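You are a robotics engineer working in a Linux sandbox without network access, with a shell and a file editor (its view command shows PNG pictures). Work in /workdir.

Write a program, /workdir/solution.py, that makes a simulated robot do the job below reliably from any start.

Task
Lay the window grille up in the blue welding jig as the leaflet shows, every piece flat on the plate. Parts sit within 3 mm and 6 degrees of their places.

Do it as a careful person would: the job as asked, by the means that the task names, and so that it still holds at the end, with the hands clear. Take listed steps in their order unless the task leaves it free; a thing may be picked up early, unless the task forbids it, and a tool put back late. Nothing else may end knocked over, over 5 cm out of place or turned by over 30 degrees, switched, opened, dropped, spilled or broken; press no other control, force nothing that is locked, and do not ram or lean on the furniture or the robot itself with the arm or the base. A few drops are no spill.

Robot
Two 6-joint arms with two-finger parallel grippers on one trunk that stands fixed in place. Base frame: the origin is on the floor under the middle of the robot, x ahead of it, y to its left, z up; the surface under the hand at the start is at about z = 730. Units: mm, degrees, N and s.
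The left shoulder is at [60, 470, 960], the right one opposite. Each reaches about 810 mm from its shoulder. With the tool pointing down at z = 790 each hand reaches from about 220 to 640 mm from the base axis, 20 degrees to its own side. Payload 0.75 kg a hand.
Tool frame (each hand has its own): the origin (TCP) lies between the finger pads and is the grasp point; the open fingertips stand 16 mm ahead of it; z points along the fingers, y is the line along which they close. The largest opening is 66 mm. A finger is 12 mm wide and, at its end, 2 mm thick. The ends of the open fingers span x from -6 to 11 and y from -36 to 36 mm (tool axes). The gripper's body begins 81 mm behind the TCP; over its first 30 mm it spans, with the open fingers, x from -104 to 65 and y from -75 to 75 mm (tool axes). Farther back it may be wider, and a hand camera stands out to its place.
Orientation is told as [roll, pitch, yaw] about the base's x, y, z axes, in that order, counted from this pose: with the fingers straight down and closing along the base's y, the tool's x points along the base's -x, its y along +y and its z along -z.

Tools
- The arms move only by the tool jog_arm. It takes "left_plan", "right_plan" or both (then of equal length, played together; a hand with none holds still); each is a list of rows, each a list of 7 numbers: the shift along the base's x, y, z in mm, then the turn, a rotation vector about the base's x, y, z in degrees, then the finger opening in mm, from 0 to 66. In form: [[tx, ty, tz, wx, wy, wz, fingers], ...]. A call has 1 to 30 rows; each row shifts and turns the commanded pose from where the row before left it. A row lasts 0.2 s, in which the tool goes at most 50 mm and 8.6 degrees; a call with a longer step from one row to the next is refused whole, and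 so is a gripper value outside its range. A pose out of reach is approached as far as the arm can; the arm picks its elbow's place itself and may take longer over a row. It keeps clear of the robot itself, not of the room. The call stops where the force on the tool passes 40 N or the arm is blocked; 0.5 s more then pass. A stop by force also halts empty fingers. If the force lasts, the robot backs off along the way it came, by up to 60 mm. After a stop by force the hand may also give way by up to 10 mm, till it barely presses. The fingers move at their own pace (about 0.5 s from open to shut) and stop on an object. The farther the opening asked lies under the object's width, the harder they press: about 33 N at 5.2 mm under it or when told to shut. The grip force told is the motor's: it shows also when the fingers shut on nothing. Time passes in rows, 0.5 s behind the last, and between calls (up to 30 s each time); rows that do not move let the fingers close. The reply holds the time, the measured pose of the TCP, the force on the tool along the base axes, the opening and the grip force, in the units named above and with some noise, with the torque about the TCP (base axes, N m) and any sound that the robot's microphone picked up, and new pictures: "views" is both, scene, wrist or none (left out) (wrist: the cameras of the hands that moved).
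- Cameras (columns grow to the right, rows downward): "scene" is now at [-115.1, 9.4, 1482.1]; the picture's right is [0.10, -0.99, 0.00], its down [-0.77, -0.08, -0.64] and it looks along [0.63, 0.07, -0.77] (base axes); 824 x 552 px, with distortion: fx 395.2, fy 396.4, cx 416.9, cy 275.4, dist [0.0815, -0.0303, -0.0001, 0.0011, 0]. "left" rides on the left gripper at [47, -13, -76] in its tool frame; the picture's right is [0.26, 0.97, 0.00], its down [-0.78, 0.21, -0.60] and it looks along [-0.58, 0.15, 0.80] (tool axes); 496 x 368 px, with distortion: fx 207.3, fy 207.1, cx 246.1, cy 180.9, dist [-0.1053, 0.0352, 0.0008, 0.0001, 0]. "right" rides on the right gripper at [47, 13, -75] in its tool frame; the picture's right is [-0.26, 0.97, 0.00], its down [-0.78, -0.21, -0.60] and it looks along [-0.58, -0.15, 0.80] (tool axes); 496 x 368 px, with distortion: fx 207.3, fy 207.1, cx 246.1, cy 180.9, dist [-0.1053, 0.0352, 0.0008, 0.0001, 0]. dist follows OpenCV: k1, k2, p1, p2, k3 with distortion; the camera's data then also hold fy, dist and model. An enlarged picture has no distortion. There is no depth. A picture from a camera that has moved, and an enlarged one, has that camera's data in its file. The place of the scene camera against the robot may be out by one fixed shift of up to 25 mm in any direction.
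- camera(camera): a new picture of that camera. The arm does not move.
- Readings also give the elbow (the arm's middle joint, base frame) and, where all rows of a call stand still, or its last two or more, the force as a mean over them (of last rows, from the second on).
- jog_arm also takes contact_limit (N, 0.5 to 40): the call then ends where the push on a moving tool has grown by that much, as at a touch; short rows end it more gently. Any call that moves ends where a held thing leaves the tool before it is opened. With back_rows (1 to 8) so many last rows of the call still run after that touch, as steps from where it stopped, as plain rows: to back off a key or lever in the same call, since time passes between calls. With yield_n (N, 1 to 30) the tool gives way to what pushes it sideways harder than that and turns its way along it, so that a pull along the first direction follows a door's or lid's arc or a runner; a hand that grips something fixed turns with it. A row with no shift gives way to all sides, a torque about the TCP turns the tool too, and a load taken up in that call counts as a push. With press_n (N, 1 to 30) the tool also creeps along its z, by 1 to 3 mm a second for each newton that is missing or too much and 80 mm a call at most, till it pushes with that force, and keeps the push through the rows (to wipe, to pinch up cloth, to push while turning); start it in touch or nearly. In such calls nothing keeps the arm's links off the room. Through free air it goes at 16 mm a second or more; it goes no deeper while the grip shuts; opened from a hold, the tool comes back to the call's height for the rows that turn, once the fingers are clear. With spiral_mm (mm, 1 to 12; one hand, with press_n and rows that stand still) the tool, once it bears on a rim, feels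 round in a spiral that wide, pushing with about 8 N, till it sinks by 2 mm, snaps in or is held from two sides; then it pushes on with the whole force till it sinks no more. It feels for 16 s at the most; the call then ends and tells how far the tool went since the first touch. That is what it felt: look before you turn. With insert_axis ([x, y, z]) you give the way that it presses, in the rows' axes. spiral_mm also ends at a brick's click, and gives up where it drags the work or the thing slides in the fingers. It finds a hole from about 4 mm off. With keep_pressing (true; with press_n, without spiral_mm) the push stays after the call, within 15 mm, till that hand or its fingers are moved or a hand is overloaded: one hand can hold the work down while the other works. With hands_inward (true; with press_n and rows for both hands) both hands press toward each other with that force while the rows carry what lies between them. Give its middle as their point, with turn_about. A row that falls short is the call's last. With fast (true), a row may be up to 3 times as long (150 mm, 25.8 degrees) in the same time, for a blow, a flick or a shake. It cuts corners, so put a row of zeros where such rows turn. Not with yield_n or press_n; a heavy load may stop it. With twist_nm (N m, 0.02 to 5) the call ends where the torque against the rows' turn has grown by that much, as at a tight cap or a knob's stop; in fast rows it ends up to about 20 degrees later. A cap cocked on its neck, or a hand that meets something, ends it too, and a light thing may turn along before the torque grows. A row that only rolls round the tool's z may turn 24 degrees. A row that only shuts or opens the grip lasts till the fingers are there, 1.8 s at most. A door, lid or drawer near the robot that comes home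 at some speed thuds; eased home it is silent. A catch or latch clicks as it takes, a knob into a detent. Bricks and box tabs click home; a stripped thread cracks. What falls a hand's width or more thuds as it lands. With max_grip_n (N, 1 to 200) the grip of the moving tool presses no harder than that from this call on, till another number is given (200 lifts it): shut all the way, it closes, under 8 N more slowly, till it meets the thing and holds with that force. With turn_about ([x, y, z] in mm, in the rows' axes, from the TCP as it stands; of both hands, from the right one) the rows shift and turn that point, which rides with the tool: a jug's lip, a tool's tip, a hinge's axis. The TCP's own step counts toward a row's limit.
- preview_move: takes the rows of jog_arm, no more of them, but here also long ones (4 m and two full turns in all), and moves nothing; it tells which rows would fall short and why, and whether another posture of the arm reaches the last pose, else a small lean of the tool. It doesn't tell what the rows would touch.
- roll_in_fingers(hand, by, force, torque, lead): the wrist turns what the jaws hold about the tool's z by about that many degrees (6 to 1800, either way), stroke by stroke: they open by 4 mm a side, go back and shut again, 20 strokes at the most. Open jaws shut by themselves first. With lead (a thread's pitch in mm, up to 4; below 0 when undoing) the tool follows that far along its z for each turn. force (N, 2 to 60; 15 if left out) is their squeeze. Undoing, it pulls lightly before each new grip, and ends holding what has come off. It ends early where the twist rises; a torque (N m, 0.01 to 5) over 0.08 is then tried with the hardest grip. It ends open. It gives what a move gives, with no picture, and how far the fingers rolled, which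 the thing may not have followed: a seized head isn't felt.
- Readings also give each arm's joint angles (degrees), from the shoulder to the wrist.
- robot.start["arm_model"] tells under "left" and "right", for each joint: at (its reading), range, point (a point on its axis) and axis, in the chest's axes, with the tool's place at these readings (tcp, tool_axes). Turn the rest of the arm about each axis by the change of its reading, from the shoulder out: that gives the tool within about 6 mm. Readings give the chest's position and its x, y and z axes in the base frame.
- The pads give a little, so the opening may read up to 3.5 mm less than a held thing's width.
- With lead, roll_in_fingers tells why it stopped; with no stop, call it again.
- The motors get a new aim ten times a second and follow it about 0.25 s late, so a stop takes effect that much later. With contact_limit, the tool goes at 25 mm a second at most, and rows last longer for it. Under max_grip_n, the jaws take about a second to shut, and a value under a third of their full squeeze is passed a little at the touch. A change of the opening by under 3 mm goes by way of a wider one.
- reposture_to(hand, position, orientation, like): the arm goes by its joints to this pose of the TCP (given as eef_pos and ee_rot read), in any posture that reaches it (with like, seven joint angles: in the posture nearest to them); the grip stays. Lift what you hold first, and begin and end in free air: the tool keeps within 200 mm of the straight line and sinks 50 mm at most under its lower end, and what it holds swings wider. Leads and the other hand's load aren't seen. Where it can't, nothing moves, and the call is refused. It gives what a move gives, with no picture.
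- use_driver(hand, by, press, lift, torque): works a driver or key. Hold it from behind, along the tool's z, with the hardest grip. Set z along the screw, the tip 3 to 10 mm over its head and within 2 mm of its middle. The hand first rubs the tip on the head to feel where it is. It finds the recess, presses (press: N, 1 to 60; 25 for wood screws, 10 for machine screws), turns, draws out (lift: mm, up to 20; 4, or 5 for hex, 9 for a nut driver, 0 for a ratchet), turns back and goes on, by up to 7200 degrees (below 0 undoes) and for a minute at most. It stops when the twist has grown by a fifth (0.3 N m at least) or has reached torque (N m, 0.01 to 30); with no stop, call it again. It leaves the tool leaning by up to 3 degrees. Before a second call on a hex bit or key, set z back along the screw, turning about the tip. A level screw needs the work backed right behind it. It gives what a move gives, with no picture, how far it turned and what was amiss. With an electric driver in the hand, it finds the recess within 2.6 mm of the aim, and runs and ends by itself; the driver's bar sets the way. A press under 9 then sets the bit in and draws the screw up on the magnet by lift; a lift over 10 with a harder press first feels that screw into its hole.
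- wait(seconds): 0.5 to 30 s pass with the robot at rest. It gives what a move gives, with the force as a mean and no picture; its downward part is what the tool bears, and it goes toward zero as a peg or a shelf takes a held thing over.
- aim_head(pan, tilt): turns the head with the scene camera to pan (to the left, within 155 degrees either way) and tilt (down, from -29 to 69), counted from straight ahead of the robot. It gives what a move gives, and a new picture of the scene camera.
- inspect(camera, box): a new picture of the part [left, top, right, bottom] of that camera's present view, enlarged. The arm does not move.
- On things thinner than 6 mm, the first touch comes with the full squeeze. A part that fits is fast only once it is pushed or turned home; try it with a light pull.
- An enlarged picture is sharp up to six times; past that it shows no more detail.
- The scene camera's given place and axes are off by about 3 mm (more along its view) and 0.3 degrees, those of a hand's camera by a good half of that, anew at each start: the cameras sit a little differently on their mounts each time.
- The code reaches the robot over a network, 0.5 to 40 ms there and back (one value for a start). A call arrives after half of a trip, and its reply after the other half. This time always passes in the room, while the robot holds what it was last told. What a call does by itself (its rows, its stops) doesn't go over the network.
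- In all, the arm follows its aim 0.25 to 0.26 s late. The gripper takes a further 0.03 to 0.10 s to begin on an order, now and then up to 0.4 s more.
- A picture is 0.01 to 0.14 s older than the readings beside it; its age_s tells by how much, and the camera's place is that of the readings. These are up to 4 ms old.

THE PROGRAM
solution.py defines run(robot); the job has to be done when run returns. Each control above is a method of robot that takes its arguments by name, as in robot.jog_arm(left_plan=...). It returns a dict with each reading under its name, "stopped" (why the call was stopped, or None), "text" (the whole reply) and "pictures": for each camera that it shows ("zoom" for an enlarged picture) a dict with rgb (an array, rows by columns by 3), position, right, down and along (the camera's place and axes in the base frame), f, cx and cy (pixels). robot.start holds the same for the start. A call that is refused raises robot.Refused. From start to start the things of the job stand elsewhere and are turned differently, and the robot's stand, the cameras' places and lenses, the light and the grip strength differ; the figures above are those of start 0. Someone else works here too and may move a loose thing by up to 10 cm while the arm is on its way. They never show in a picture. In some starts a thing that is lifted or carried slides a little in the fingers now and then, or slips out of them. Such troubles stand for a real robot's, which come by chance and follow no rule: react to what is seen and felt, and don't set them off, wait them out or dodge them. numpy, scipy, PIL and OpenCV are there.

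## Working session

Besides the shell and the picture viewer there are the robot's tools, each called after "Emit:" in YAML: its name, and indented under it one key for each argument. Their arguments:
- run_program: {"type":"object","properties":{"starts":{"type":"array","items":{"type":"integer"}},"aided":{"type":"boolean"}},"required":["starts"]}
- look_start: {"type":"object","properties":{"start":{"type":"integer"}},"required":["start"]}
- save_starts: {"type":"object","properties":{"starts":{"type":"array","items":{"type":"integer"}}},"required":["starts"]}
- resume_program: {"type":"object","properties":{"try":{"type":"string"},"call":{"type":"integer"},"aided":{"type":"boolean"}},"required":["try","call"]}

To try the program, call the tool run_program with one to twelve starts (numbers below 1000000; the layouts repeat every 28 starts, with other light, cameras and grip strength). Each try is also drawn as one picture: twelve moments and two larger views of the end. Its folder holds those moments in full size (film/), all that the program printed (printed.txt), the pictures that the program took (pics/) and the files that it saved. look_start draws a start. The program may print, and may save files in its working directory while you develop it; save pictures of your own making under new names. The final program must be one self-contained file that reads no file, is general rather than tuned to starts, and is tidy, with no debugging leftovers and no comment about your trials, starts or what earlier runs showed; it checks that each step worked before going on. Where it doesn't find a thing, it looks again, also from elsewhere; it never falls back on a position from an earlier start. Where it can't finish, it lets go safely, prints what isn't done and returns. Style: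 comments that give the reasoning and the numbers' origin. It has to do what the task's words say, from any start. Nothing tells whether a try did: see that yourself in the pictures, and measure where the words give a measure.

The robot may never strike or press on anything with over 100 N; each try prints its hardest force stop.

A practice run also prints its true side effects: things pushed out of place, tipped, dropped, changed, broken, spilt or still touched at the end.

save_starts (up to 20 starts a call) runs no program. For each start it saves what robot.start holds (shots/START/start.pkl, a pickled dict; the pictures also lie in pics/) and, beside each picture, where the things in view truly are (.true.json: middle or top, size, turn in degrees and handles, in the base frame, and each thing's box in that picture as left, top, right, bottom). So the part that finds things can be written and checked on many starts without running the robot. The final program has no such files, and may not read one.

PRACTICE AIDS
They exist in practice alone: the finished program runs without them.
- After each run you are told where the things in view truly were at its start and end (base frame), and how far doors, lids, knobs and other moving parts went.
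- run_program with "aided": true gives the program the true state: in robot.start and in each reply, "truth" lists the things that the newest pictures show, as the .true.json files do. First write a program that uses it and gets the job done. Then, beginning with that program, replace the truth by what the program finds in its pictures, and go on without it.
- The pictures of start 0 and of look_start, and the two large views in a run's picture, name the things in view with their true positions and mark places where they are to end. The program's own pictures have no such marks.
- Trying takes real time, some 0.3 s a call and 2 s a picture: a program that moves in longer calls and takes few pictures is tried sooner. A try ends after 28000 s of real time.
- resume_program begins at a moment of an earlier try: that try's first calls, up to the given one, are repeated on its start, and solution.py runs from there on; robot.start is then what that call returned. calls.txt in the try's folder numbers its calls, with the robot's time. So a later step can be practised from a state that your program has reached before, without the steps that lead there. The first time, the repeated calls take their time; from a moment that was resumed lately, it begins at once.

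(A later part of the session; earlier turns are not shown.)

```bash
cd /workdir; cat src/40_vision* src/45_finding*
```

```text
# ----------------------------------------------------------------------------------------------
# Seeing. Light and colour differ from day to day and the steel mirrors what is round it, so things
# are known by their edges: a model's edges are laid over the picture and moved till they match.
# ----------------------------------------------------------------------------------------------

RANDOM = np.random.default_rng(0)
BINS = 8                     # edge directions that the coarse search tells apart
FAINT = 0.020                # step in log brightness per pixel that counts as half an edge


class View:
    """An undistorted picture, its camera's pose, and what stands in the way in it."""

    def __init__(self, picture, pose, cover=()):
        self.rgb, self.f = picture["rgb"], picture["f"]
        self.centre = np.array([picture["cx"], picture["cy"]])
        self.size = np.array(self.rgb.shape[1::-1])
        self.pose, self.cover = pose, list(cover)
        # Steps in brightness and in two colour differences; the logarithm makes them
        # independent of how strong and how tinted the light is.
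        log = cv2.GaussianBlur(np.log(self.rgb.astype(np.float32) + 14), (0, 0), 0.7)
        mixed = cv2.transform(log, np.array([[0.33, 0.34, 0.33], [0.9, -0.9, 0], [0.4, 0.4, -0.8]]))
        gx, gy = (cv2.Scharr(mixed, -1, *order, scale=1 / 32) for order in ((1, 0), (0, 1)))
        self.tensor = np.dstack([(gx * gx).sum(-1), (gx * gy).sum(-1), (gy * gy).sum(-1)])
        self.thin, self.maps = None, {}

    def pixels(self, points):
        local = carry(inv(self.pose), points)
        return local[..., :2] / np.maximum(local[..., 2:], 1) * self.f + self.centre

    def at_height(self, pixels, z):
        """Where the rays of these pixels meet the height z."""
        rays = np.c_[(pixels - self.centre) / self.f, np.ones(len(pixels))] @ self.pose[:3, :3].T
        return self.pose[:3, 3] + rays * ((z - self.pose[2, 3]) / np.minimum(rays[:, 2], -0.05))[:, None]

    def mute(self, body, pose):
        """Weakens the edges of a known thing till they speak neither for nor against another."""
        mask = np.zeros(self.tensor.shape[:2], np.uint8)
        for pixel in self.pixels(carry(pose, self.marks(body, pose, 1.0)[0])):
            cv2.circle(mask, tuple(np.rint(pixel).astype(int)), 4, 1, -1)
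        excess = (self.tensor[..., 0] + self.tensor[..., 2]) / (0.9 * FAINT) ** 2
        self.tensor /= np.maximum(excess * mask, 1)[..., None]
        self.thin, self.maps = None, {}

    def mute_bare(self):
        """Weakens grain and scratches: from afar, parts and their shadows are darker than the bench."""
        log = np.log(cv2.medianBlur(self.rgb, 3).astype(np.float32) + 14)
        smooth = cv2.morphologyEx(cv2.GaussianBlur(log, (0, 0), 1.5), cv2.MORPH_OPEN, np.ones((5, 5)))
        dark = (cv2.morphologyEx(smooth, cv2.MORPH_CLOSE, np.ones((75, 75))) - log).max(-1)
        dark = cv2.dilate(cv2.erode(dark, np.ones((2, 2))), np.ones((11, 11)))
        self.tensor *= np.clip(dark / 0.14 - 0.8, 0.25, 1)[..., None] ** 2
        self.thin, self.maps = None, {}

    def ridges(self):
        """Edges thinned to one pixel: their strength from 0 to 1, and the angle of their normals."""
        if self.thin is None:
            xx, xy, yy = cv2.split(cv2.GaussianBlur(self.tensor, (0, 0), 0.6))
            step = np.sqrt(np.hypot(xx - yy, 2 * xy))
            xx, xy, yy = cv2.split(cv2.GaussianBlur(self.tensor, (0, 0), 1.3))
            angle = np.arctan2(2 * xy, xx - yy) / 2
            grid = np.indices(step.shape, np.float32)
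            beside = [cv2.remap(step, grid[1] + k * np.cos(angle), grid[0] + k * np.sin(angle), cv2.INTER_LINEAR)
                      for k in (-1, 1)]
            self.thin = (step >= np.maximum(*beside)) * step ** 2 / (step ** 2 + FAINT ** 2), angle
        return self.thin

    def nearness(self, blur):
        """For each direction, a map of how near a strong edge is; it fades by e over blur pixels."""
        if blur not in self.maps:
            strength, angle = self.ridges()
            layers, cross = [], cv2.getStructuringElement(cv2.MORPH_CROSS, (3, 3))
            for k in range(BINS):
                layer = (255 * strength * np.clip(3.6 * np.cos(2 * angle - 2 * np.pi * k / BINS) - 2.2, 0, 1))
                layer = layer.astype(np.uint8)
                for i in range(int(2.5 * blur)):
                    wider = cv2.dilate(layer, cross if i % 2 else None)
                    layer = np.maximum(layer, cv2.convertScaleAbs(wider, alpha=np.exp(-1 / blur)))
                layer[[0, -1]] = layer[:, [0, -1]] = 0            # marks beyond the picture end up here
                layers.append(layer)
            self.maps[blur] = np.array(layers)
        return self.maps[blur]

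    def marks(self, body, pose, spacing):
        """Points on those edges of the body that this view shows, with the edges' directions."""
        eye = carry(inv(pose), self.pose[:3, 3])
        starts, runs = [], []
        for shape, place in body:
            a, b, first, second = np.moveaxis(shape.edges @ place[:3, :3].T, 1, 0)
            sight = unit(eye - place[:3, 3] - a)
            first, second = (first * sight).sum(1) > 0, (second * sight).sum(1) > 0
            shows = np.where(shape.sharp, first | second, first != second)
            starts.append(a[shows] + place[:3, 3])
            runs.append((b - a)[shows])
        starts, runs = np.concatenate(starts), np.concatenate(runs)
        # Marks are spread evenly along the edges as the eye sees them, so an edge seen end on has few.
        lengths = norm(np.cross(runs, unit(eye - starts - runs / 2)), axis=1)
        ends = np.cumsum(lengths)
        along = np.arange(spacing / 2, ends[-1], spacing)
        edge = np.searchsorted(ends, along)
        points = starts[edge] + runs[edge] * ((ends[edge] - along) / lengths[edge])[:, None]
        pixels = self.pixels(carry(pose, points))
        seen = np.flatnonzero(((pixels > 4) & (pixels < self.size - 5)).all(1))
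        for things, margin in ((placed(self.cover, inv(pose)), 0.7), (body, -0.12)):
            for shape, place in things:
                back = inv(place)
                seen = seen[~shape.hides(carry(back, points[seen]), carry(back, eye), margin)]
        return points[seen], unit(runs[edge[seen]])

    def match(self, points, tangents, poses, blur):
        """For each of a stack of poses, how near its marks come to like edges, from 0 to 1."""
        local = (inv(self.pose) @ poses).astype(np.float32)
        turned = local[:, :3, :3].swapaxes(1, 2)
        x, y, z = np.moveaxis(points.astype(np.float32) @ turned + local[:, None, :3, 3], -1, 0)
        dx, dy, dz = np.moveaxis(tangents.astype(np.float32) @ turned, -1, 0)
        direction = np.rint(np.arctan2(dx * z - x * dz, y * dz - dy * z) * (BINS / np.pi)).astype(int) % BINS
        scale = self.f / np.maximum(z, 1)
        column = np.clip(x * scale + self.centre[0] + 0.5, 0, self.size[0] - 1).astype(int)
        row = np.clip(y * scale + self.centre[1] + 0.5, 0, self.size[1] - 1).astype(int)
        return self.nearness(blur)[direction, row, column] @ (shares(tangents) / 255)

    def offsets(self, points, tangents, pose, reach):
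        """How far, in mm across each mark, the likeliest edge lies, and how strong it is.

        Also gives how the marks move across themselves with the pose, and a pixel's size there.
        """
        world, tangents = carry(pose, points), tangents @ pose[:3, :3].T
        sight = world - self.pose[:3, 3]
        across = unit(np.cross(sight, tangents))
        pixels = self.pixels(world)
        run = unit(self.pixels(world + 0.1 * tangents) - pixels)
        normal = np.c_[-run[:, 1], run[:, 0]]
        pixel = 0.1 / ((self.pixels(world + 0.1 * across) - pixels) * normal).sum(1)
        width = np.maximum(reach / abs(pixel), 1.0)[:, None]
        steps = np.arange(-np.ceil(4 * width.max()) - 1, np.ceil(4 * width.max()) + 2) / 2
        profile = 0
        for side in (-1.5, 0, 1.5):
            grid = (pixels + side * run)[:, None] + normal[:, None] * steps[:, None]
            profile = profile + cv2.remap(self.tensor, grid.astype(np.float32), None, cv2.INTER_LINEAR) / 3
        xx, xy, yy = np.moveaxis(profile, -1, 0)
        nx, ny = normal[:, :1], normal[:, 1:]
        step = np.sqrt(np.maximum((xx - yy) * (nx * nx - ny * ny) + 4 * xy * nx * ny, 0))
        step = ndimage.gaussian_filter1d(step, 1.0, axis=1)
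        before, here, after = step[:, :-2], step[:, 1:-1], step[:, 2:]
        strength = (here >= before) * (here > after) * here ** 2 / (here ** 2 + FAINT ** 2)
        best = np.argmax(strength * np.exp(-0.5 * (steps[1:-1] / width) ** 2), axis=1)
        before, here, after, strength = (v[np.arange(len(best)), best] for v in (before, here, after, strength))
        found = steps[1:-1][best] + np.clip((after - before) / (2 * here - before - after + 1e-9), -1, 1) / 4
        lever = np.radians(np.cross(world - pose[:3, 3], across))
        return found * pixel, strength, np.c_[across, lever], abs(pixel)


def shares(tangents):
    """Weights that give rare directions more say: a tube's short ends tell it from a mere line."""
    weights = ((tangents @ tangents.T) ** 16).sum(1) ** -0.5
    return weights / weights.sum()


def spread(shifts, turns, frame=None):
    """How uncertain a pose is, in mm and degrees along the axes of frame (else the world's)."""
    axes = np.eye(3) if frame is None else frame[:3, :3]
    return np.kron(np.eye(2), axes) * np.r_[np.broadcast_to(shifts, 3), np.broadcast_to(turns, 3)]


def scattered(pose, changes):
    """nudged() for many rows of six numbers at once."""
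    poses = np.tile(pose, (len(changes), 1, 1))
    poses[:, :3, :3] = Rotation.from_rotvec(changes[:, 3:], degrees=True).as_matrix() @ pose[:3, :3]
    poses[:, :3, 3] += changes[:, :3]
    return poses


class Fit:
    """A body's pose as the views show it, starting from a guess that is uncertain by doubt.

    support is the share of its visible edges that lie on edges of the pictures (of each picture:
    supports), seen their length in mm, and covariance what is left of the doubt.
    """

    def __init__(self, body, guess, doubt, views, search=True):
        self.body, self.guess, self.doubt, self.views = body, guess, doubt, views
        self.spacing = np.clip(max(shape.radius for shape, _ in body) / 18, 1.5, 2.5)
        self.settle(self.search() if search else np.zeros(6))

    def search(self):
        """Tries thousands of poses at random, in ever closer swarms round the best so far."""
        marks = [view.marks(self.body, self.guess, self.spacing) for view in self.views]
        picks = [RANDOM.permutation(len(points))[:140] for points, _ in marks]
        total = sum(map(len, picks))
        best = np.zeros((1, 6))
        if total < 8:
            return best[0]
        stray = norm(np.r_[self.doubt[:3].ravel(), np.radians(self.doubt[3:].ravel()) * 40]) / 2
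        for scale, count in ((1.0, 2500), (0.45, 1200), (0.22, 700), (0.1, 500)):
            tries = best[RANDOM.integers(len(best), size=count)] + scale * RANDOM.normal(size=(count, 6))
            tries = np.r_[best, tries]
            poses = scattered(self.guess, tries @ self.doubt.T)
            score = -0.004 * (tries ** 2).sum(1)
            for view, (points, tangents), pick in zip(self.views, marks, picks):
                if len(pick):
                    pixel = norm(carry(self.guess, points).mean(0) - view.pose[:3, 3]) / view.f
                    blur = min((2, 5, 12), key=lambda b: abs(np.log(b * pixel / (0.55 * scale * stray))))
                    score += view.match(points[pick], tangents[pick], poses, blur) * len(pick) / total
            best = tries[np.argsort(-score)[:count // 60]]
        return best[0]

    def settle(self, state):
        """Weighted least squares on the nearest edges, with an ever shorter reach."""
        for i, reach in enumerate((1.2, 0.8, 0.55, 0.4, 0.3)):
            pose = nudged(self.guess, self.doubt @ state)
            if i % 2 == 0:
                marks = [view.marks(self.body, pose, self.spacing) for view in self.views]
            normal, pull, hits = np.eye(6), -state, []
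            for view, (points, tangents) in zip(self.views, marks):
                if len(points) == 0:
                    hits.append(np.zeros(0))
                    continue
                offset, strength, slope, pixel = view.offsets(points, tangents, pose, reach)
                error = np.hypot(0.2, 0.4 * pixel)
                hit = strength / (1 + (offset / np.maximum(1.3 * reach, 2 * error)) ** 4)
                # Errors go together over some 15 mm of an edge, so so much counts as one reading.
                slope = slope @ self.doubt
                weighted = slope.T * hit * self.spacing / 15 / error ** 2
                normal, pull = normal + weighted @ slope, pull + weighted @ offset
                hits.append(hit)
            state = state + np.linalg.solve(normal, pull)
        self.pose = nudged(self.guess, self.doubt @ state)
        self.covariance = self.doubt @ inv(normal) @ self.doubt.T
        self.supports = [hit @ shares(tangents) if len(hit) else 0 for hit, (_, tangents) in zip(hits, marks)]
        counts = np.array([len(hit) for hit in hits])
        self.seen, self.support = counts.sum() * self.spacing, counts @ self.supports / max(counts.sum(), 1)
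        self.surprise = norm(state)

    def error(self, direction):
        """The standard deviation of the position along a direction."""
        return np.sqrt(direction @ self.covariance[:3, :3] @ direction)


def given_pose(picture):
    """The camera's pose as the picture tells it."""
    pose = shift(*picture["position"])
    pose[:3, :3] = Rotation.from_matrix(np.array([picture[k] for k in ("right", "down", "along")]).T).as_matrix()
    return pose


def stitched(pictures):
    """Enlargements from one camera pose, joined into one wide picture."""
    f = np.mean([p["f"] for p in pictures])
    spans = np.array([(np.array([[0, 0], p["rgb"].shape[1::-1]]) - [p["cx"], p["cy"]]) * f / p["f"] for p in pictures])
    low = spans[:, 0].min(0)
    size = tuple((spans[:, 1].max(0) - low).astype(int))
    total, weights = 0, 0
    for p, span in zip(pictures, spans):
        warp = np.c_[np.eye(2) * f / p["f"], span[0] - low]
        rows, columns = (np.minimum(np.arange(n) + 1, n - np.arange(n)) for n in p["rgb"].shape[:2])
        weight = cv2.warpAffine(np.minimum.outer(rows, columns).astype(np.float32), warp, size)[..., None] + 1e-4
        total = total + weight * cv2.warpAffine(p["rgb"], warp, size, flags=cv2.INTER_CUBIC,
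                                                borderMode=cv2.BORDER_REPLICATE)
        weights = weights + weight
    return dict(pictures[0], rgb=(total / weights).astype(np.uint8), f=f, cx=-low[0], cy=-low[1])


# ----------------------------------------------------------------------------------------------
# Finding the jig, the board and the parts with no guess to start from.
# ----------------------------------------------------------------------------------------------

LYING = spread((3, 3, 0.3), (0.2, 0.2, 2))            # doubt of a part that lies flat on a known level
LEANING = spread((3, 3, 2), 3)


def within_reach(points):
    """The arms reach 810 mm; what lies beyond, like the leaflet's drawings, is no part of the job."""
    return np.min([norm(points[:, :2] - shoulder[:2], axis=1) for shoulder in SHOULDERS.values()], 0) < 810


def levelled(pose, z):
    return shift(pose[0, 3], pose[1, 3], z) @ turn(z=heading(pose))


def flat_poses(x, y, z, yaw):
    poses = np.tile(np.eye(4), (len(x), 1, 1))
    poses[:, :3, :3] = about(2, yaw)
    poses[:, 0, 3], poses[:, 1, 3], poses[:, 2, 3] = x, y, z
    return poses


def rough_jig(view, z):
    """The jig from its blue plate. Its apparent size tells its height if z is only roughly known."""
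    log = cv2.GaussianBlur(np.log(view.rgb.astype(np.float32) + 14), (0, 0), 2)
    blue = log[..., 2] - log[..., 0]
    # Halfway between the bluest hundredth of the picture and its greyer parts, whatever the cast.
    mask = blue > np.percentile(blue, [75, 99]).mean()
    count, labels, stats, _ = cv2.connectedComponentsWithStats(mask.astype(np.uint8))
    if count < 2:
        return None
    pixels = np.argwhere(labels == 1 + np.argmax(stats[1:, cv2.CC_STAT_AREA]))[:, ::-1]
    outline = cv2.convexHull(pixels.astype(np.float32))[:, 0]
    for _ in range(3):
        (x, y), (a, b), angle = cv2.minAreaRect(view.at_height(outline, z)[:, :2].astype(np.float32))
        # The plate's near face shows below its top and adds some 9 mm.
        z = view.pose[2, 3] - (view.pose[2, 3] - z) * (290 + 250 + 9) / (a + b)
    return shift(x + 4, y, z) @ turn(z=angle + 90 * (b > a))


def guesses(view, body, rest, lying, count, region=None):
    """Likely poses of a body, best first, with their scores.

    Each guess puts a random point of the body's top outline on a random edge pixel, turned to
    run along that edge. lying is how the body is turned over, and rest(poses) lays a stack of
    level poses down on whatever is under them.
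    """
    strength, angle = view.ridges()
    rows, columns = np.nonzero(strength > 0.55)
    pixels, angle = np.c_[columns, rows].astype(float), angle[rows, columns]
    if region is not None:
        inside = region(pixels)
        pixels, angle = pixels[inside], angle[inside]
    if len(pixels) == 0:
        return np.zeros((0, 4, 4)), np.zeros(0)
    pick = RANDOM.integers(len(pixels), size=count)
    pixels, run = pixels[pick], np.c_[-np.sin(angle[pick]), np.cos(angle[pick])]
    edges = body[0][0].edges[:, :2] @ lying[:3, :3].T
    edges = edges[edges[..., 2].min(1) > edges[..., 2].max() - 0.1]
    lengths = norm(edges[:, 1] - edges[:, 0], axis=1)
    edges = edges[RANDOM.choice(len(edges), count, p=lengths / lengths.sum())]
    along = edges[:, 1] - edges[:, 0]
    anchor = edges[:, 0] + along * RANDOM.random((count, 1))
    yaw = 180 * RANDOM.integers(2, size=count) - np.degrees(np.arctan2(along[:, 1], along[:, 0]))
    height, middle = rest(np.eye(4)[None])[0, 2, 3], None
    for _ in range(3):
        spot = view.at_height(pixels, height)
        if middle is None:
            way = view.at_height(pixels + run, height) - spot
            yaw = yaw + np.degrees(np.arctan2(way[:, 1], way[:, 0]))
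            middle = spot - (about(2, yaw) @ anchor[..., None])[..., 0]
        else:
            middle = middle + spot - reached
        poses = rest(flat_poses(middle[:, 0], middle[:, 1], 0, yaw))
        reached = carry(poses, anchor[:, None])[:, 0]
        height = reached[:, 2]
    poses = poses @ lying
    # What shows of the body depends on the side it is seen from, so guesses are scored in groups.
    eye = carry(inv(poses), view.pose[None, :3, 3])[:, 0]
    group = np.rint(unit(eye) * 2.5) @ [1, 7, 49]
    scores = np.zeros(count)
    spacing = max(shape.radius for shape, _ in body) / 8 + 2.5
    for key in np.unique(group):
        members = np.flatnonzero(group == key)
        typical = members[np.argmin(norm(view.pixels(poses[members, :3, 3]) - view.size / 2, axis=1))]
        points, tangents = view.marks(body, poses[typical], spacing)
        if len(points) > 8:
            scores[members] = view.match(points, tangents, poses[members], 5)
    order = np.argsort(-scores)
    return poses[order], scores[order]


def distinct(poses, count, apart):
    """The first poses of a stack that lie apart by so much along and across themselves."""
    chosen = []
    while len(poses) and len(chosen) < count:
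        chosen.append(poses[0])
        offset = poses[:, :3, 3] - poses[0, :3, 3]
        along = offset @ poses[0, :3, 0]
        poses = poses[(abs(along) > apart[0]) | (norm(offset, axis=1) ** 2 - along ** 2 > apart[1] ** 2)]
    return chosen


def resting(board, points):
    """Lays level poses of a part down: on the board, on the table, or leaning on the board's edge."""
    foot = points[ConvexHull(points[:, :2]).vertices] * [1, 1, 0]
    foot = foot[::max(1, len(foot) // 12)]

    def rest(poses):
        local = inv(board) @ poses
        local[:, 2, 3] = 10
        middle = local[:, :2, 3]
        axis = np.argmax(abs(middle) - BOARD_HALF, axis=1)
        out = np.eye(3)[axis] * np.sign(middle[np.arange(len(axis)), axis])[:, None]
        beyond = (carry(local, foot) * out[:, None]).sum(-1) - BOARD_HALF[axis, None]
        on_table = beyond.min(1) > 0
        # Tipped, a part's middle swings outward, so it stays tipped even from 4 mm inside the edge.
        tipped = ~on_table & (beyond.mean(1) > RANDOM.uniform(-4, 0, len(axis))) & (beyond.max(1) > 18)
        angle = tipped * np.arcsin(SLAB / np.maximum(beyond.max(1), 18))
        hinge = np.tile(np.eye(4), (len(axis), 1, 1))
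        hinge[:, :3, :3] = Rotation.from_rotvec(np.cross([0, 0, 1], out) * angle[:, None]).as_matrix()
        edge = out * BOARD_HALF[axis, None]
        hinge[:, :3, 3] = edge - (hinge[:, :3, :3] @ edge[..., None])[..., 0]
        local[:, 2, 3] -= SLAB * on_table
        return board @ hinge @ local
    return rest


def overlap(first, first_pose, second, second_pose):
    """Whether two parts would be in each other's room, by more than the errors of seeing."""
    hulls = [cv2.convexHull(carry(pose, kind.shape.points)[:, :2].astype(np.float32))
             for kind, pose in ((first, first_pose), (second, second_pose))]
    return (abs(first_pose[2, 3] - second_pose[2, 3]) < 15
            and cv2.intersectConvexConvex(*hulls)[0] > 0.22 * min(map(cv2.contourArea, hulls)))


def worth(fit):
    """Edge found counts for a sighting and edge missed against it, so a part beats a piece of itself."""
    return (fit.support - 0.45) * fit.seen


def sightings(view, kind, board, region):
    """Fits of one kind of part wherever it might lie on the board or the table."""
    fits = []
    for lying in [np.eye(4)] + [turn(x=90), turn(x=-90)] * kind.is_mitred:
        rest = resting(board, carry(lying, kind.shape.points))
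        poses, scores = guesses(view, kind.body, rest, lying, 25000 if kind.is_round else 60000, region)
        poses = poses[(scores > 0.42) & within_reach(poses[:, :3, 3])]
        level = abs(poses[:, 2, :3]).max(1) > 0.9999
        # Near the board's edge a level and a leaning guess can look alike, so both get their chance.
        for some, count, doubt in ((poses[level], 10, LYING), (poses[~level], 5, LEANING)):
            for pose in distinct(some, count, (max(kind.shape.radius * 0.7, 14), 14)):
                fits.append(Fit(kind.body, pose, doubt, [view]))
    return fits


def find_parts(view, board, wanted, region, taken):
    """The best sightings that overlap neither each other nor what is taken, as many of a kind as wanted."""
    options = [(kind, fit) for kind in KINDS if wanted[kind] for fit in sightings(view, kind, board, region)
               if fit.support > 0.52]
    found = []
    for kind, fit in sorted(options, key=lambda option: -worth(option[1])):
        if (sum(other is kind for other, _ in found) < wanted[kind]
                and not any(overlap(kind, fit.pose, *other) for other in taken + [(k, f.pose) for k, f in found])):
            found.append((kind, fit))
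    return found


def find_bench(view, table_z):
    """The jig and the board. Also sets the view's camera level, which its given pose is not quite."""
    guess = rough_jig(view, table_z + 2 * SLAB)
    if guess is None:
        return None
    fits = [Fit(JIG, guess @ turn(z=angle), spread((5, 5, 8), (0.4, 0.4, 1.5)), [view]) for angle in (0, 90)]
    fit = max(fits, key=lambda fit: fit.support)
    if fit.support < 0.5:
        return None
    jig = fit.pose
    poses, _ = guesses(view, BOARD, lambda poses: shift(z=jig[2, 3] - SLAB) @ poses, np.eye(4), 30000)
    poses = poses[(abs(carry(inv(poses), jig[None, :3, 3])[:, 0, :2]) < BOARD_HALF).all(1)]
    fits = [Fit(BOARD, pose, spread((4, 4, 2), (0.3, 0.3, 0.7)), [view]) for pose in distinct(poses, 5, (12, 8))]
    if not fits or max(map(worth, fits)) < 100:
        return None
    board = max(fits, key=worth).pose
    for _ in range(2):
        # Jig and board as one body span most of the picture and fix the camera's tilt and height well.
        jig, board = levelled(jig, jig[2, 3]), levelled(board, jig[2, 3] - SLAB)
        both = Fit(JIG + placed(BOARD, inv(jig) @ board), jig, spread(4, 0.4), [view], search=False).pose
        view.pose = levelled(both, both[2, 3]) @ inv(both) @ view.pose
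        board = levelled(levelled(both, 0) @ inv(jig) @ board, both[2, 3] - SLAB)
        flat = spread((2, 2, 0.01), (0.01, 0.01, 0.3))
        jig = Fit(JIG, levelled(both, both[2, 3]), flat, [view], search=False).pose
        board = Fit(BOARD, board, flat, [view], search=False).pose
    return jig, board


class Head:
    """The scene camera. It stays in one pose, and that pose defines the world."""

    def __init__(self, robot, pan, tilt_down):
        self.robot = robot
        lens = robot.aim_head(pan=pan, tilt=tilt_down)["pictures"]["scene"]
        self.told = self.pose = given_pose(lens)
        self.size = np.array(lens["rgb"].shape[1::-1])
        self.f, self.centre, self.bulge = lens["f"], np.array([lens["cx"], lens["cy"]]), lens.get("dist", (0, 0))[:2]

    def span(self, points):
        """The corners of the box that holds these points in the camera's own, distorted picture."""
        local = carry(inv(self.told), points)
        flat = local[:, :2] / local[:, 2:]
        square_radius = np.minimum((flat ** 2).sum(1, keepdims=True), 2.5)
        pixels = flat * (1 + square_radius * (self.bulge[0] + square_radius * self.bulge[1])) * self.f + self.centre
        return pixels.min(0), pixels.max(0)

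    def enlarged(self, middle, size):
        corner = np.clip(middle - size / 2, 0, self.size - size)
        return self.robot.inspect(camera="scene", box=[int(v) for v in (*corner, *corner + size)])["pictures"]["zoom"]

    def look(self, points, cover):
        """A view round these points; it is sharp up to six times."""
        low, high = self.span(points)
        share = np.clip(((high - low + 16) / self.size).max(), 1 / 6, 1)
        return View(self.enlarged((low + high) / 2, self.size * share), self.pose, cover)

    def survey(self):
        """All of the bench that the arms can reach, in six overlapping enlargements."""
        low, high = self.span(corners((220, 840), (-650, 620), [740]))
        size = self.size * min(max((high - low) / self.size / (2.8, 1.9)), 1)
        middles = itertools.product(*(np.linspace(low[k] + size[k] / 2, high[k] - size[k] / 2, 3 - k) for k in (0, 1)))
        return View(stitched([self.enlarged(np.array(middle), size) for middle in middles]), self.pose)
```

```bash
cd /workdir; cat src/50_arm* src/55_planning*
```

```text
# ----------------------------------------------------------------------------------------------
# An arm. Its readings are some degrees off, so it learns its errors from pictures of the jig, and
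# its joints stick, so its commands are given ahead of where it is to go.
# ----------------------------------------------------------------------------------------------

class Trouble(Exception):
    """A step did not go as planned, and the bench has to be looked at again."""


# A joint comes to rest SAG + BAND short of its command when it was rising, and SAG - BAND when it
# was falling. Both were measured by moving each joint to and fro.
SAG = np.array([0, -0.43, -0.2, 0.1, -1.1, -0.2])
BAND = np.array([0.28, 0.85, 0.38, 0.15, 0.15, 0.2])
# How large the errors may be: six joint zeros and the shoulder's flex for each metre of reach, in
# degrees, and the scene camera's shift against the robot in mm.
ERRORS = np.array([1.5, 1.5, 1.5, 2.5, 2.5, 2.5, 2.0, 10, 10, 12])
HAND_BOX = [70, 0, 426, 264]             # the part of a hand's picture that lies round the fingertips
OPEN = 66.0


def about_point(doubt, point, pose):
    """A doubt whose turns are about this point, as the doubt of the pose."""
    lever = np.eye(6)
    lever[:3, 3:] = np.radians(np.cross(np.eye(3), pose[:3, 3] - point)).T
    return lever @ doubt


class Arm:
    def __init__(self, robot, side):
        self.robot, self.side = robot, side
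        self.errors, self.covariance = np.zeros(len(ERRORS)), np.diag(ERRORS ** 2)
        self.read(robot.start)
        self.told_mount = self.mount = inv(self.reading) @ given_pose(robot.start["pictures"][side])
        self.command, self.opening, self.slack = None, OPEN, np.zeros(6)
        self.part = self.grasp = None        # what the hand holds, and the tool's pose in that part's frame

    def read(self, reply):
        self.reading = shift(*reply[self.side + "_eef_pos"])
        angles = Rotation.from_euler("xyz", reply[self.side + "_ee_rot"], degrees=True)
        self.reading[:3, :3] = angles.as_matrix() @ DOWN[:3, :3]
        self.width, self.angles = reply[self.side + "_gripper_width"], list(reply[self.side + "_joint angles"])

    # ---- Where the arm is

    @property
    def q(self):
        return joints(self.side, self.reading)

    @property
    def pose(self):
        return self.truly(self.q)

    @staticmethod
    def bent(q, errors):
        """How far the joints truly lie from the angles q that they read."""
        reach = UPPER_ARM * np.sin(np.radians(q[..., 1])) + FOREARM * np.sin(np.radians(q[..., 1] + q[..., 2]))
        return errors[:6] + np.multiply.outer(reach / 1000 - 0.5, errors[6] * np.eye(6)[1])

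    def truly(self, q, errors=None):
        """The tool's pose, in the scene camera's world, when the joints read q."""
        errors = self.errors if errors is None else errors
        return shift(*errors[7:]) @ forward(self.side, q + self.bent(q, errors))

    def solve(self, poses):
        """The reverse of truly()."""
        q = joints(self.side, shift(*-self.errors[7:]) @ poses)
        return np.where(q[..., 2:3] > 0, q - self.bent(q - self.errors[:6], self.errors), q)

    def body(self):
        """Forearm and hand, for what they hide."""
        q = self.q
        upper = turn(z=q[0]) @ turn(y=q[1])
        elbow = shift(*(SHOULDERS[self.side] + self.errors[7:])) @ upper @ shift(z=UPPER_ARM) @ turn(y=q[2] - 90)
        return [(LINK, elbow)] + placed(finger_body(self.width) + [(PALM, np.eye(4))], self.pose)

    # ---- What its camera shows

    def picture(self):
        picture = self.robot.inspect(camera=self.side, box=HAND_BOX)["pictures"]["zoom"]
        self.reading = given_pose(picture) @ inv(self.told_mount)          # the arm creeps while it waits
        return picture

    def view(self, picture, q):
        tool = self.truly(q)
        view = View(picture, tool @ self.mount, placed(finger_body(self.width), tool))
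        view.q = q
        return view

    def look(self):
        picture = self.picture()
        return self.view(picture, self.q)

    def fit_mount(self, pictures):
        """The camera's place on the hand, which is told up to 3 mm wrong, from the open fingers.

        The fingers are what stays dark in all of several pictures.
        """
        grey = cv2.GaussianBlur(np.max([p["rgb"].mean(2) for p in pictures], 0), (0, 0), 0.7).astype(np.uint8)
        level = cv2.threshold(grey, 0, 255, cv2.THRESH_OTSU)[0]
        outline = np.dstack([100 + 100 * np.clip(2 * grey.astype(float) / level - 1.5, 0, 1)] * 3)
        view = View(dict(pictures[0], rgb=outline), self.told_mount)
        fit = Fit(finger_body(OPEN, BLADES), np.eye(4), spread(2, 0.03), [view])
        if fit.support > 0.45:
            self.mount = inv(fit.pose) @ self.told_mount

    def slopes(self, q, pose):
        """How each error moves the pose at which the camera shows a thing."""
        told = self.truly(q)
        return np.array([gap(pose, told @ inv(self.truly(q, self.errors + 0.01 * step)) @ pose)
                         for step in np.eye(len(ERRORS))]).T / 0.01

    def doubt(self, q, pose):
        """How far from its pose the camera may show a thing; 0.8 mm and 0.12 degrees cannot be learnt."""
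        slopes, play = self.slopes(q, pose), about_point(spread(0.8, 0.12), self.truly(q)[:3, 3], pose)
        return np.linalg.cholesky(slopes @ self.covariance @ slopes.T + play @ play.T)

    def learn(self, view, body, pose):
        """Corrects the errors by a view of a body whose pose is known, as a Kalman filter does.

        Gives the body's pose as this arm now sees it, or None if the view does not show it.
        """
        doubt = self.doubt(view.q, pose)
        fit = Fit(body, pose, doubt, [view])
        for _ in range(12 if norm(doubt[:3]) > 8 else 1):
            if fit.support > 0.62:
                break
            other = Fit(body, nudged(pose, 0.8 * doubt @ RANDOM.normal(size=6)), 0.6 * doubt, [view])
            other = Fit(body, other.pose, 0.5 * doubt, [view], search=False)
            fit = max(fit, other, key=worth)
        if fit.support < 0.5 or fit.seen < 100:
            return None
        before = doubt @ doubt.T
        gain = self.covariance @ self.slopes(view.q, pose).T @ inv(before)
        local = inv(view.pose) @ fit.pose
        self.errors = self.errors + gain @ gap(pose, fit.pose)
        self.covariance = self.covariance - gain @ (before - fit.covariance) @ gain.T
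        moved = self.truly(view.q) @ self.mount @ inv(view.pose)
        view.pose, view.cover = moved @ view.pose, placed(view.cover, moved)
        return view.pose @ local

    # ---- How it moves

    def rows(self, path, afresh=False):
        """Rows that take the joints through a path of angles.

        A joint that goes on its way keeps the lag it has now, and one that turns back is first led
        across its band. After a touch or over a long way the present lag means nothing: afresh.
        """
        last, rows = self.q, []
        lag = joints(self.side, self.command) - last
        if afresh:
            self.slack = np.clip(lag - SAG, -BAND, BAND)
        sag = SAG if afresh else lag - self.slack
        for q in path:
            self.slack, last = np.clip(self.slack + 12 * (q - last), -BAND, BAND), q
            step = gap(self.command, forward(self.side, q + sag + self.slack))
            count = int(max(norm(step[:3]) / 48, norm(step[3:]) / 8.2)) + 1
            step = np.r_[(step[:3] / count).round(1), (step[3:] / count).round(2)]     # as the robot rounds them
            for _ in range(count):
                rows.append([*step.tolist(), self.opening])
                self.command = nudged(self.command, step)
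        return rows

    def line(self, *goals, pace=6):
        """Joint angles along straight ways through poses, at pace mm or a third as many degrees a row."""
        poses = []
        for start, goal in zip((self.pose,) + goals, goals):
            way = gap(start, goal)
            count = int(max(norm(way[:3]), 3 * norm(way[3:])) / pace) + 1
            poses += [*scattered(start, np.outer(np.arange(1, count + 1) / count, way))] + [goal] * (len(goals) > 1)
        path = self.solve(np.array(poses))
        if leeway(path[-1]) < -8:
            raise Trouble("a pose is out of reach")
        return path

    def slide(self, *goals):
        """A short, fine move. A shoulder that turns back loses its way by some millimetres, so where
        it would have to rise by a trifle it stays, and the other joints make up for it."""
        path = self.line(*goals)
        rise = np.maximum.accumulate(np.r_[self.q[1], path[:, 1]])[1:] - path[:, 1]
        if self.slack[1] > 0 and 0 < rise.max() < 0.8:
            tip = self.truly(path[-1] + np.r_[np.zeros((1, 6)), 0.01 * np.eye(6)]) @ shift(*TIP)
            effects = np.array([gap(tip[0], pose) * [1, 1, 0.5, 1, 1, 2] for pose in tip[1:]]).T
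            amends = np.linalg.lstsq(np.delete(effects, 1, 1), -effects[:, 1], rcond=None)[0]
            path += np.outer(rise, np.insert(amends, 1, 1))
        play({self: self.rows(path)})

    def miss(self, goal):
        """What the fingertips still lack to a pose."""
        return gap(self.pose @ shift(*TIP), goal @ shift(*TIP))

    def home_in(self, goal, lowest):
        """Comes over a pose exactly, in steps that each sink a little, down to lowest mm over it."""
        for _ in range(5):
            miss = self.miss(goal)
            if norm(miss[:2]) < 0.7 and norm(miss[3:]) < 0.8:
                break
            self.slide(shift(z=max(-miss[2] - 3, lowest)) @ goal)

    def lowest(self, poses):
        """The height of the lowest point of hand and load at each pose."""
        points = np.concatenate([carry(place, shape.points) for shape, place in finger_body(OPEN)] + [PALM.points])
        if self.part is not None:
            points = np.r_[points, carry(inv(self.grasp), self.part.kind.shape.points)]
        return carry(poses, points)[..., 2].min(-1)

    def over(self, pose, z):
        """The pose raised till nothing of hand and load lies below z."""
        return shift(z=max(z - self.lowest(pose), 0)) @ pose

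    def rise(self, z):
        """Straight up. The shoulder's band is crossed first, or the elbow would dip the hand."""
        goal = self.over(self.pose, z)
        if goal[2, 3] > self.pose[2, 3] + 6:
            play({self: self.rows(np.r_[[self.q - 0.15 * np.eye(6)[1]], self.line(goal, pace=12)], afresh=True)})

    def travel(self, goal, z):
        """Goes joint by joint to a pose, with hand and load above z till it comes down on it."""
        self.rise(z)
        top = self.over(shift(z=12) @ goal, z)
        start, end = self.q, self.solve(top)
        if leeway(end) < -8:
            raise Trouble("a pose is out of reach")
        # At 20 degrees a second, with a soft start and end, a load does not swing in the fingers.
        share = np.linspace(0, 1, int(abs(end - start).max() / 4) + 4)[1:]
        share = share - np.sin(2 * np.pi * share) / (4 * np.pi)
        poses = self.truly(start + np.outer(share, end - start))
        poses[:, 2, 3] += np.maximum(z - self.lowest(poses), 0)
        down = scattered(top, np.outer([0, 0.4, 0.7, 1, 1], gap(top, goal)))
        play({self: self.rows(self.solve(np.r_[poses, down]), afresh=True)})

    def fingers(self, opening):
        """Opens or shuts the hand in three steps, so that it does not flick a part away."""
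        steps = np.linspace(np.clip(self.width, 0, OPEN), opening, 4)[1:].round(1)
        self.opening = float(steps[-1])
        play({self: [[0] * 6 + [float(step)] for step in steps]})

    def take_command(self, pose):
        """Goes to a pose as the robot reads it. That is the one way to know the command for sure."""
        angles = Rotation.from_matrix(pose[:3, :3] @ DOWN[:3, :3].T).as_euler("xyz", degrees=True).round(1)
        self.command = shift(*pose[:3, 3].round(1))
        self.command[:3, :3] = Rotation.from_euler("xyz", angles, degrees=True).as_matrix() @ DOWN[:3, :3]
        self.read(self.robot.reposture_to(hand=self.side, position=self.command[:3, 3].tolist(),
                                          orientation=angles.tolist(), like=self.angles))


def play(plans):
    """Runs the rows of one arm, or of both together."""
    length = max(map(len, plans.values()))
    plans = {arm: rows + [[0] * 6 + [arm.opening]] * (length - len(rows)) for arm, rows in plans.items()}
    for i in range(0, length, 30):
        reply = next(iter(plans)).robot.jog_arm(
            views="none", **{arm.side + "_plan": rows[i:i + 30] for arm, rows in plans.items()})
        for arm in plans:
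            arm.read(reply)
        if reply["stopped"]:
            for arm in plans:
                arm.command = forward(arm.side, arm.q + SAG)
            raise Trouble("the arm was stopped: " + str(reply["stopped"]))


# ----------------------------------------------------------------------------------------------
# Planning: where each part belongs, how it can be held, and what hand and arm can get at.
# ----------------------------------------------------------------------------------------------

class Part:
    def __init__(self, kind, pose):
        self.kind, self.pose = kind, kind.upright(pose)
        self.failures = 0

    @property
    def on_side(self):
        """Whether it has to be turned over before it fits."""
        return tilt(self.pose) > 45


def dipped(place, way, angle):
    """The pose tilted so that the side toward this direction is the lower one."""
    return nudged(place, np.r_[0, 0, 0, angle * np.cross([0, 0, 1], way)])


class Slot:
    """A part's place in the jig's frame, and the ways into it: four poses each.

    The arm is good to 1.5 mm and the slots leave 0.5 mm, so the jig itself has to guide the part.
    """

    def __init__(self, kind, x, y, yaw, sides):
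        self.kind, self.place = kind, shift(x, y, 10) @ turn(z=yaw)
        self.ways = np.array([self.way(unit(np.array([*side, 0.0]))) for side in sides])

    def way(self, side):
        if self.kind.is_mitred:
            # Down over the chamfers of the blocks, which lead it in. Coming from the outside also
            # widens the gap between the mitres while a short tube passes into it.
            out = 1.2 if self.kind is LONG else 2.4
            steps = [(out, 24, 0), (out, 14, 0), (0.6 * out, 5, 0), (0, -1.5, 0)]
        elif self.kind.is_tube:
            # One end goes in first and is pushed up to the frame, so that the other end passes too.
            steps = [(-3, 19.5, 4.5), (3, 18.5, 4.5), (2, 11, 0), (0, -1.5, 0)]
        else:
            # Likewise a ring: its low side is pushed into the corner, and it is levelled there,
            # 8 mm deep, where the fingers are still clear of the tubes. It drops the rest.
            steps = [(-3.5, 19.5, 12), (3.5, 18, 12), (2.5, 12.5, 0), (0, 12, 0)]
        return [shift(*(along * side + [0, 0, up])) @ dipped(self.place, side, angle) for along, up, angle in steps]

    def misfit(self, jig, pose):
        """How far a part is from its place, in mm, in degrees, and in mm that it stands off the plate."""
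        local = inv(jig @ self.place) @ self.kind.upright(pose)
        turned = 0 if self.kind.is_round else min(abs(heading(local @ spin)) for spin in self.kind.spins)
        return norm(local[:2, 3]), turned, carry(local, self.kind.shape.points)[:, 2].max() - 10

    def holds(self, jig, part):
        """The task allows 3 mm and 6 degrees; the rest is kept back for the errors of seeing."""
        return part.kind is self.kind and np.all(np.less(self.misfit(jig, part.pose), (2.5, 5, 1.8)))


# The leaflet's picture from above, with the places measured between the jig's pins and blocks.
SLOTS = ([Slot(LONG, 0, j * 89.5, 90 - j * 90, [(0, j)]) for j in (-1, 1)]
         + [Slot(SHORT, i * 109.8, 0, -i * 90, [(i, 0)]) for i in (-1, 1)]
         + [Slot(BAR, i * 36.56, 0, 90, [(0, -1), (0, 1)]) for i in (-1, 1)]
         + [Slot(SQUARE, i * 73.15, 0, 45, [(-1, 0), (1, 0)]) for i in (-1, 1)]
         + [Slot(HOOP, i * 73.15, j * 53, 0, [(-1, j), (1, j)]) for i, j in SIGNS]
         + [Slot(OVAL, 0, j * 39.7, 90, [(-1, j), (1, j)]) for j in (-1, 1)])


class Grasps:
    """The ways to hold a kind of part, as poses of the tool in the part's frame.

    Far parts need a slanting hand. A lean about the closing line leaves the part as it lies; a roll
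    across it, a pinch on a ring's wall or a hold off the middle is only good for fetching it nearer.
    Only plain grasps can lay a part in the jig.
    """

    def __init__(self, kind):
        if kind.is_tube:
            sites = [(shift(x) @ turn(z=yaw), 20, x == 0, abs(x) / 8) for x in (0, -20, 20, -40, 40) for yaw in (0, 180)]
        else:
            a, b = kind.shape.points[:, :2].max(0) - 1
            angles = np.radians(np.arange(0, 180, 22.5) if kind is OVAL else [90])
            sites = [(np.eye(4), kind.width, True, 0)] + [
                (shift(a * np.cos(t), b * np.sin(t))
                 @ turn(z=yaw + np.degrees(np.arctan2(a * np.sin(t), b * np.cos(t)))), 2, False, 4)
                for t in angles for yaw in (-90, 90)]
        table = []
        for (site, width, plain, cost), lean, roll in itertools.product(sites, range(-25, 46, 5), range(-30, 31, 5)):
            if roll and width > 20:
                continue
            sine, cosine = np.sin(np.radians(roll)), np.cos(np.radians(roll))
            corner = 5 * abs(np.sin(np.radians(lean)))             # how much lower a tip's corner is than its middle
            if roll:
                # The lower finger stands 3 mm from the part and just off the floor; the upper one
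                # has to pass the part's far edge by 5 mm and to reach some way down behind it.
                low = 2 + corner
                opening = (width + 3) * cosine + (20 - low) * abs(sine) + 5
                tip = np.array([0, np.sign(roll) * (opening / 2 * cosine - width / 2 - 3),
                                low - 10 + opening / 2 * abs(sine)])
                behind = (20 - low) * cosine - (width + 3) * abs(sine) + corner
                holds = [(tip, opening, 3 + (roll / 12) ** 2 + 12 / behind)] * bool(behind > 3)
            else:
                depths = ((13, 0), (8, 1)) if kind.is_tube else ((12, 0), (7.5, 0.3))
                holds = [(np.array([0, 0, 10 - depth]), min(width + room, OPEN), extra + more)
                         for depth, extra in depths for room, more in ((15, 0), (8, 3))]
            for tip, opening, extra in holds:
                pose = site @ shift(*tip) @ turn(x=roll) @ turn(y=-lean) @ DOWN @ shift(*-TIP)
                # With the hand's camera low the view is poor, and the hand is near the bench.
                table.append((pose, opening, width, plain and not roll, cost + extra + ((lean + 5) / 28) ** 2))
        self.poses, self.openings, self.widths, self.plain, self.costs = map(np.array, zip(*table))


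GRASPS = {kind: Grasps(kind) for kind in KINDS}


def strain(q):
    """What a posture costs: one near a limit leaves no room to correct, and beyond it is none."""
    room = leeway(q)
    return np.where(room > 0, (np.maximum(38 - q[..., 2], 0) / 13) ** 2 + 1 / (0.3 + 0.5 * abs(room)), np.inf)


def blade_points():
    """Points all over the last 31 mm of one finger, close enough not to miss a ring's wall."""
    tip, root = np.array(FINGER_SECTIONS[:2], float)
    return np.array([[x, y, z] for share in (0, 0.1, 0.2, 0.3, 0.45, 0.6, 0.8, 1)
                     for z, x0, x1, y0, y1 in [tip + share * (root - tip)]
                     for x in np.linspace(x0, x1, 4) for y in (y0, y1)])


class Ground:
    """The height of the bench and of all that lies on it, for each square millimetre."""

    CORNER = np.array([100, -750])
    BLADE = blade_points()
    BULK = np.concatenate([a + np.outer(np.linspace(0, 1, 7), b - a) for a, b, _, _ in PALM.edges
                           if min(a[2], b[2]) > -90])

    def __init__(self, jig, board, parts):
        self.table = board[2, 3] - SLAB
        self.heights = np.full((850, 1500), self.table, np.float32)
        self.heights[:70] += 130                                   # the robot's own platform
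        things = placed(BOARD, board) + placed(JIG, jig) + [(part.kind.shape, part.pose) for part in parts]
        for solid in sorted((carry(pose, s) for shape, pose in things for s in shape.solids), key=lambda s: s[:, 2].max()):
            self.paint(solid, solid[:, 2].max())
        self.widened = {}

    def paint(self, points, z):
        outline = cv2.convexHull(np.rint(8 * (points[:, 1::-1] - self.CORNER[::-1])).astype(np.int32))
        cv2.fillConvexPoly(self.heights, outline, float(z), shift=3)

    def under(self, points, margin):
        """The greatest height within a margin of each point."""
        if margin not in self.widened:
            disc = cv2.getStructuringElement(cv2.MORPH_ELLIPSE, (2 * margin + 1,) * 2)
            self.widened[margin] = cv2.dilate(self.heights, disc)
        cells = np.clip(np.rint(points[..., :2] - self.CORNER), 0, np.array(self.heights.shape) - 1).astype(int)
        return self.widened[margin][cells[..., 0], cells[..., 1]]

    def admits(self, tools, openings, margin=2):
        """Whether a hand that comes straight down to each of these poses stays clear of everything."""
        blades = self.BLADE + np.multiply.outer(np.broadcast_to(openings, len(tools)), [[0, 0.5, 0]])
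        blades = carry(tools, np.concatenate([blades, blades * [1, -1, 1]], 1))
        bulk = carry(tools, self.BULK)
        return ((blades[..., 2] > self.under(blades, margin) + 1).all(1)
                & (bulk[..., 2] > self.under(bulk, 12) + 5).all(1))


def cheapest(costs, check):
    """The index of the lowest cost that passes a dearer check, or None."""
    order = np.argsort(costs, axis=None)[:np.isfinite(costs).sum()]
    for i in range(0, len(order), 200):
        index = np.unravel_index(order[i:i + 200], costs.shape)
        passed = np.flatnonzero(check(*index))
        if len(passed):
            return tuple(k[passed[0]] for k in index)
    return None


def laying_costs(arm, slot, jig, grasps, ground):
    """What it costs to lay a part in a slot, for each of its spins, the slot's ways and these grasps."""
    tools = (jig @ slot.ways)[None, :, :, None] @ (slot.kind.spins[:, None] @ grasps)[:, None, None]
    costs = strain(arm.solve(tools)).max(2)
    # Levelling swings the wrist away from the low side. Toward the shoulder, that would turn it back.
    outward = unit(tools[:, :, 0, :, :2, 3] - SHOULDERS[arm.side][:2])
    sides = unit((jig @ slot.ways)[:, 1, :2, 3] - (jig @ slot.ways)[:, 0, :2, 3] + 1e-6)
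    costs += 1.5 * np.maximum((outward * sides[:, None]).sum(-1), 0) * (not slot.kind.is_mitred)
    index = np.nonzero(np.isfinite(costs))
    for step, room in ((1, 0), (3, 8)):
        clear = ground.admits(tools[:, :, step][index], slot.kind.width + room, 1)
        costs[tuple(k[~clear] for k in index)] = np.inf
    return costs


def holding_frame(part):
    """The part's frame, or for a tube on its side the one that a quarter turn sets upright."""
    frames = part.pose @ np.array([turn(x=angle) for angle in (0, 90, -90)[:3 if part.kind.is_tube else 1]])
    return frames[np.argmax(frames[:, 2, 2])]


def best_pick(arm, part, ground, onward):
    """The cheapest grasp of a part, given what each will cost later: cost, its number, the tool's pose."""
    grasps = GRASPS[part.kind]
    tools = holding_frame(part) @ part.kind.spins[:, None] @ grasps.poses
    costs = strain(arm.solve(tools)) + grasps.costs + onward
    # What has failed is not tried again in just the same way.
    costs = costs + min(part.failures, 3) * 2 * RANDOM.random(costs.shape)
    index = cheapest(costs, lambda spin, grasp: ground.admits(tools[spin, grasp], grasps.openings[grasp]))
    return (np.inf, None, None) if index is None else (costs[index], index[1], tools[index])


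def free_spots(kind, ground, board, jig, count):
    """Random level poses where a part would lie steady and touch nothing, and what each costs."""
    # The table is known to reach at least 110 mm in front of the board and as far as its ends.
    places = np.r_[RANDOM.uniform((262, board[1, 3] - 430), (640, board[1, 3] + 430), (9000, 2)),
                   carry(jig, RANDOM.uniform(-70, 70, (5000, 3)))[:, :2]]
    poses = flat_poses(*places.T, 0, heading(jig) + 15 * RANDOM.integers(24, size=len(places)))
    a, b = kind.shape.points[:, :2].max(0)
    grid = corners(np.linspace(-a, a, int(a / 4) + 2), np.linspace(-b, b, int(b / 4) + 2), [0])
    points = carry(poses, grid[norm(grid[:, :2] / (a, b), axis=1) < (1.05 if kind in (HOOP, OVAL) else 2)])
    level = ground.under(poses[:, :3, 3], 0)
    feet = carry(poses, corners((-0.7 * a, 0.7 * a), (-b - 4, b + 4), [0]))
    good = ((ground.under(points, 6).max(1) < level + 1) & (ground.under(feet, 0).min(1) > level - 1)
            & (level < jig[2, 3] + 1) & (points[..., 0].min(1) > 250) & (abs(points[..., 1] - board[1, 3]).max(1) < 480))
    poses[:, 2, 3] = level + 10
    costs = 1.5 * (ground.under(points, 20).max(1) > level + 1) + 1.0 * (level > jig[2, 3] - 1)
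    chosen = np.flatnonzero(good)
    chosen = chosen[RANDOM.permutation(len(chosen))[:count]]
    return poses[chosen], costs[chosen]
```

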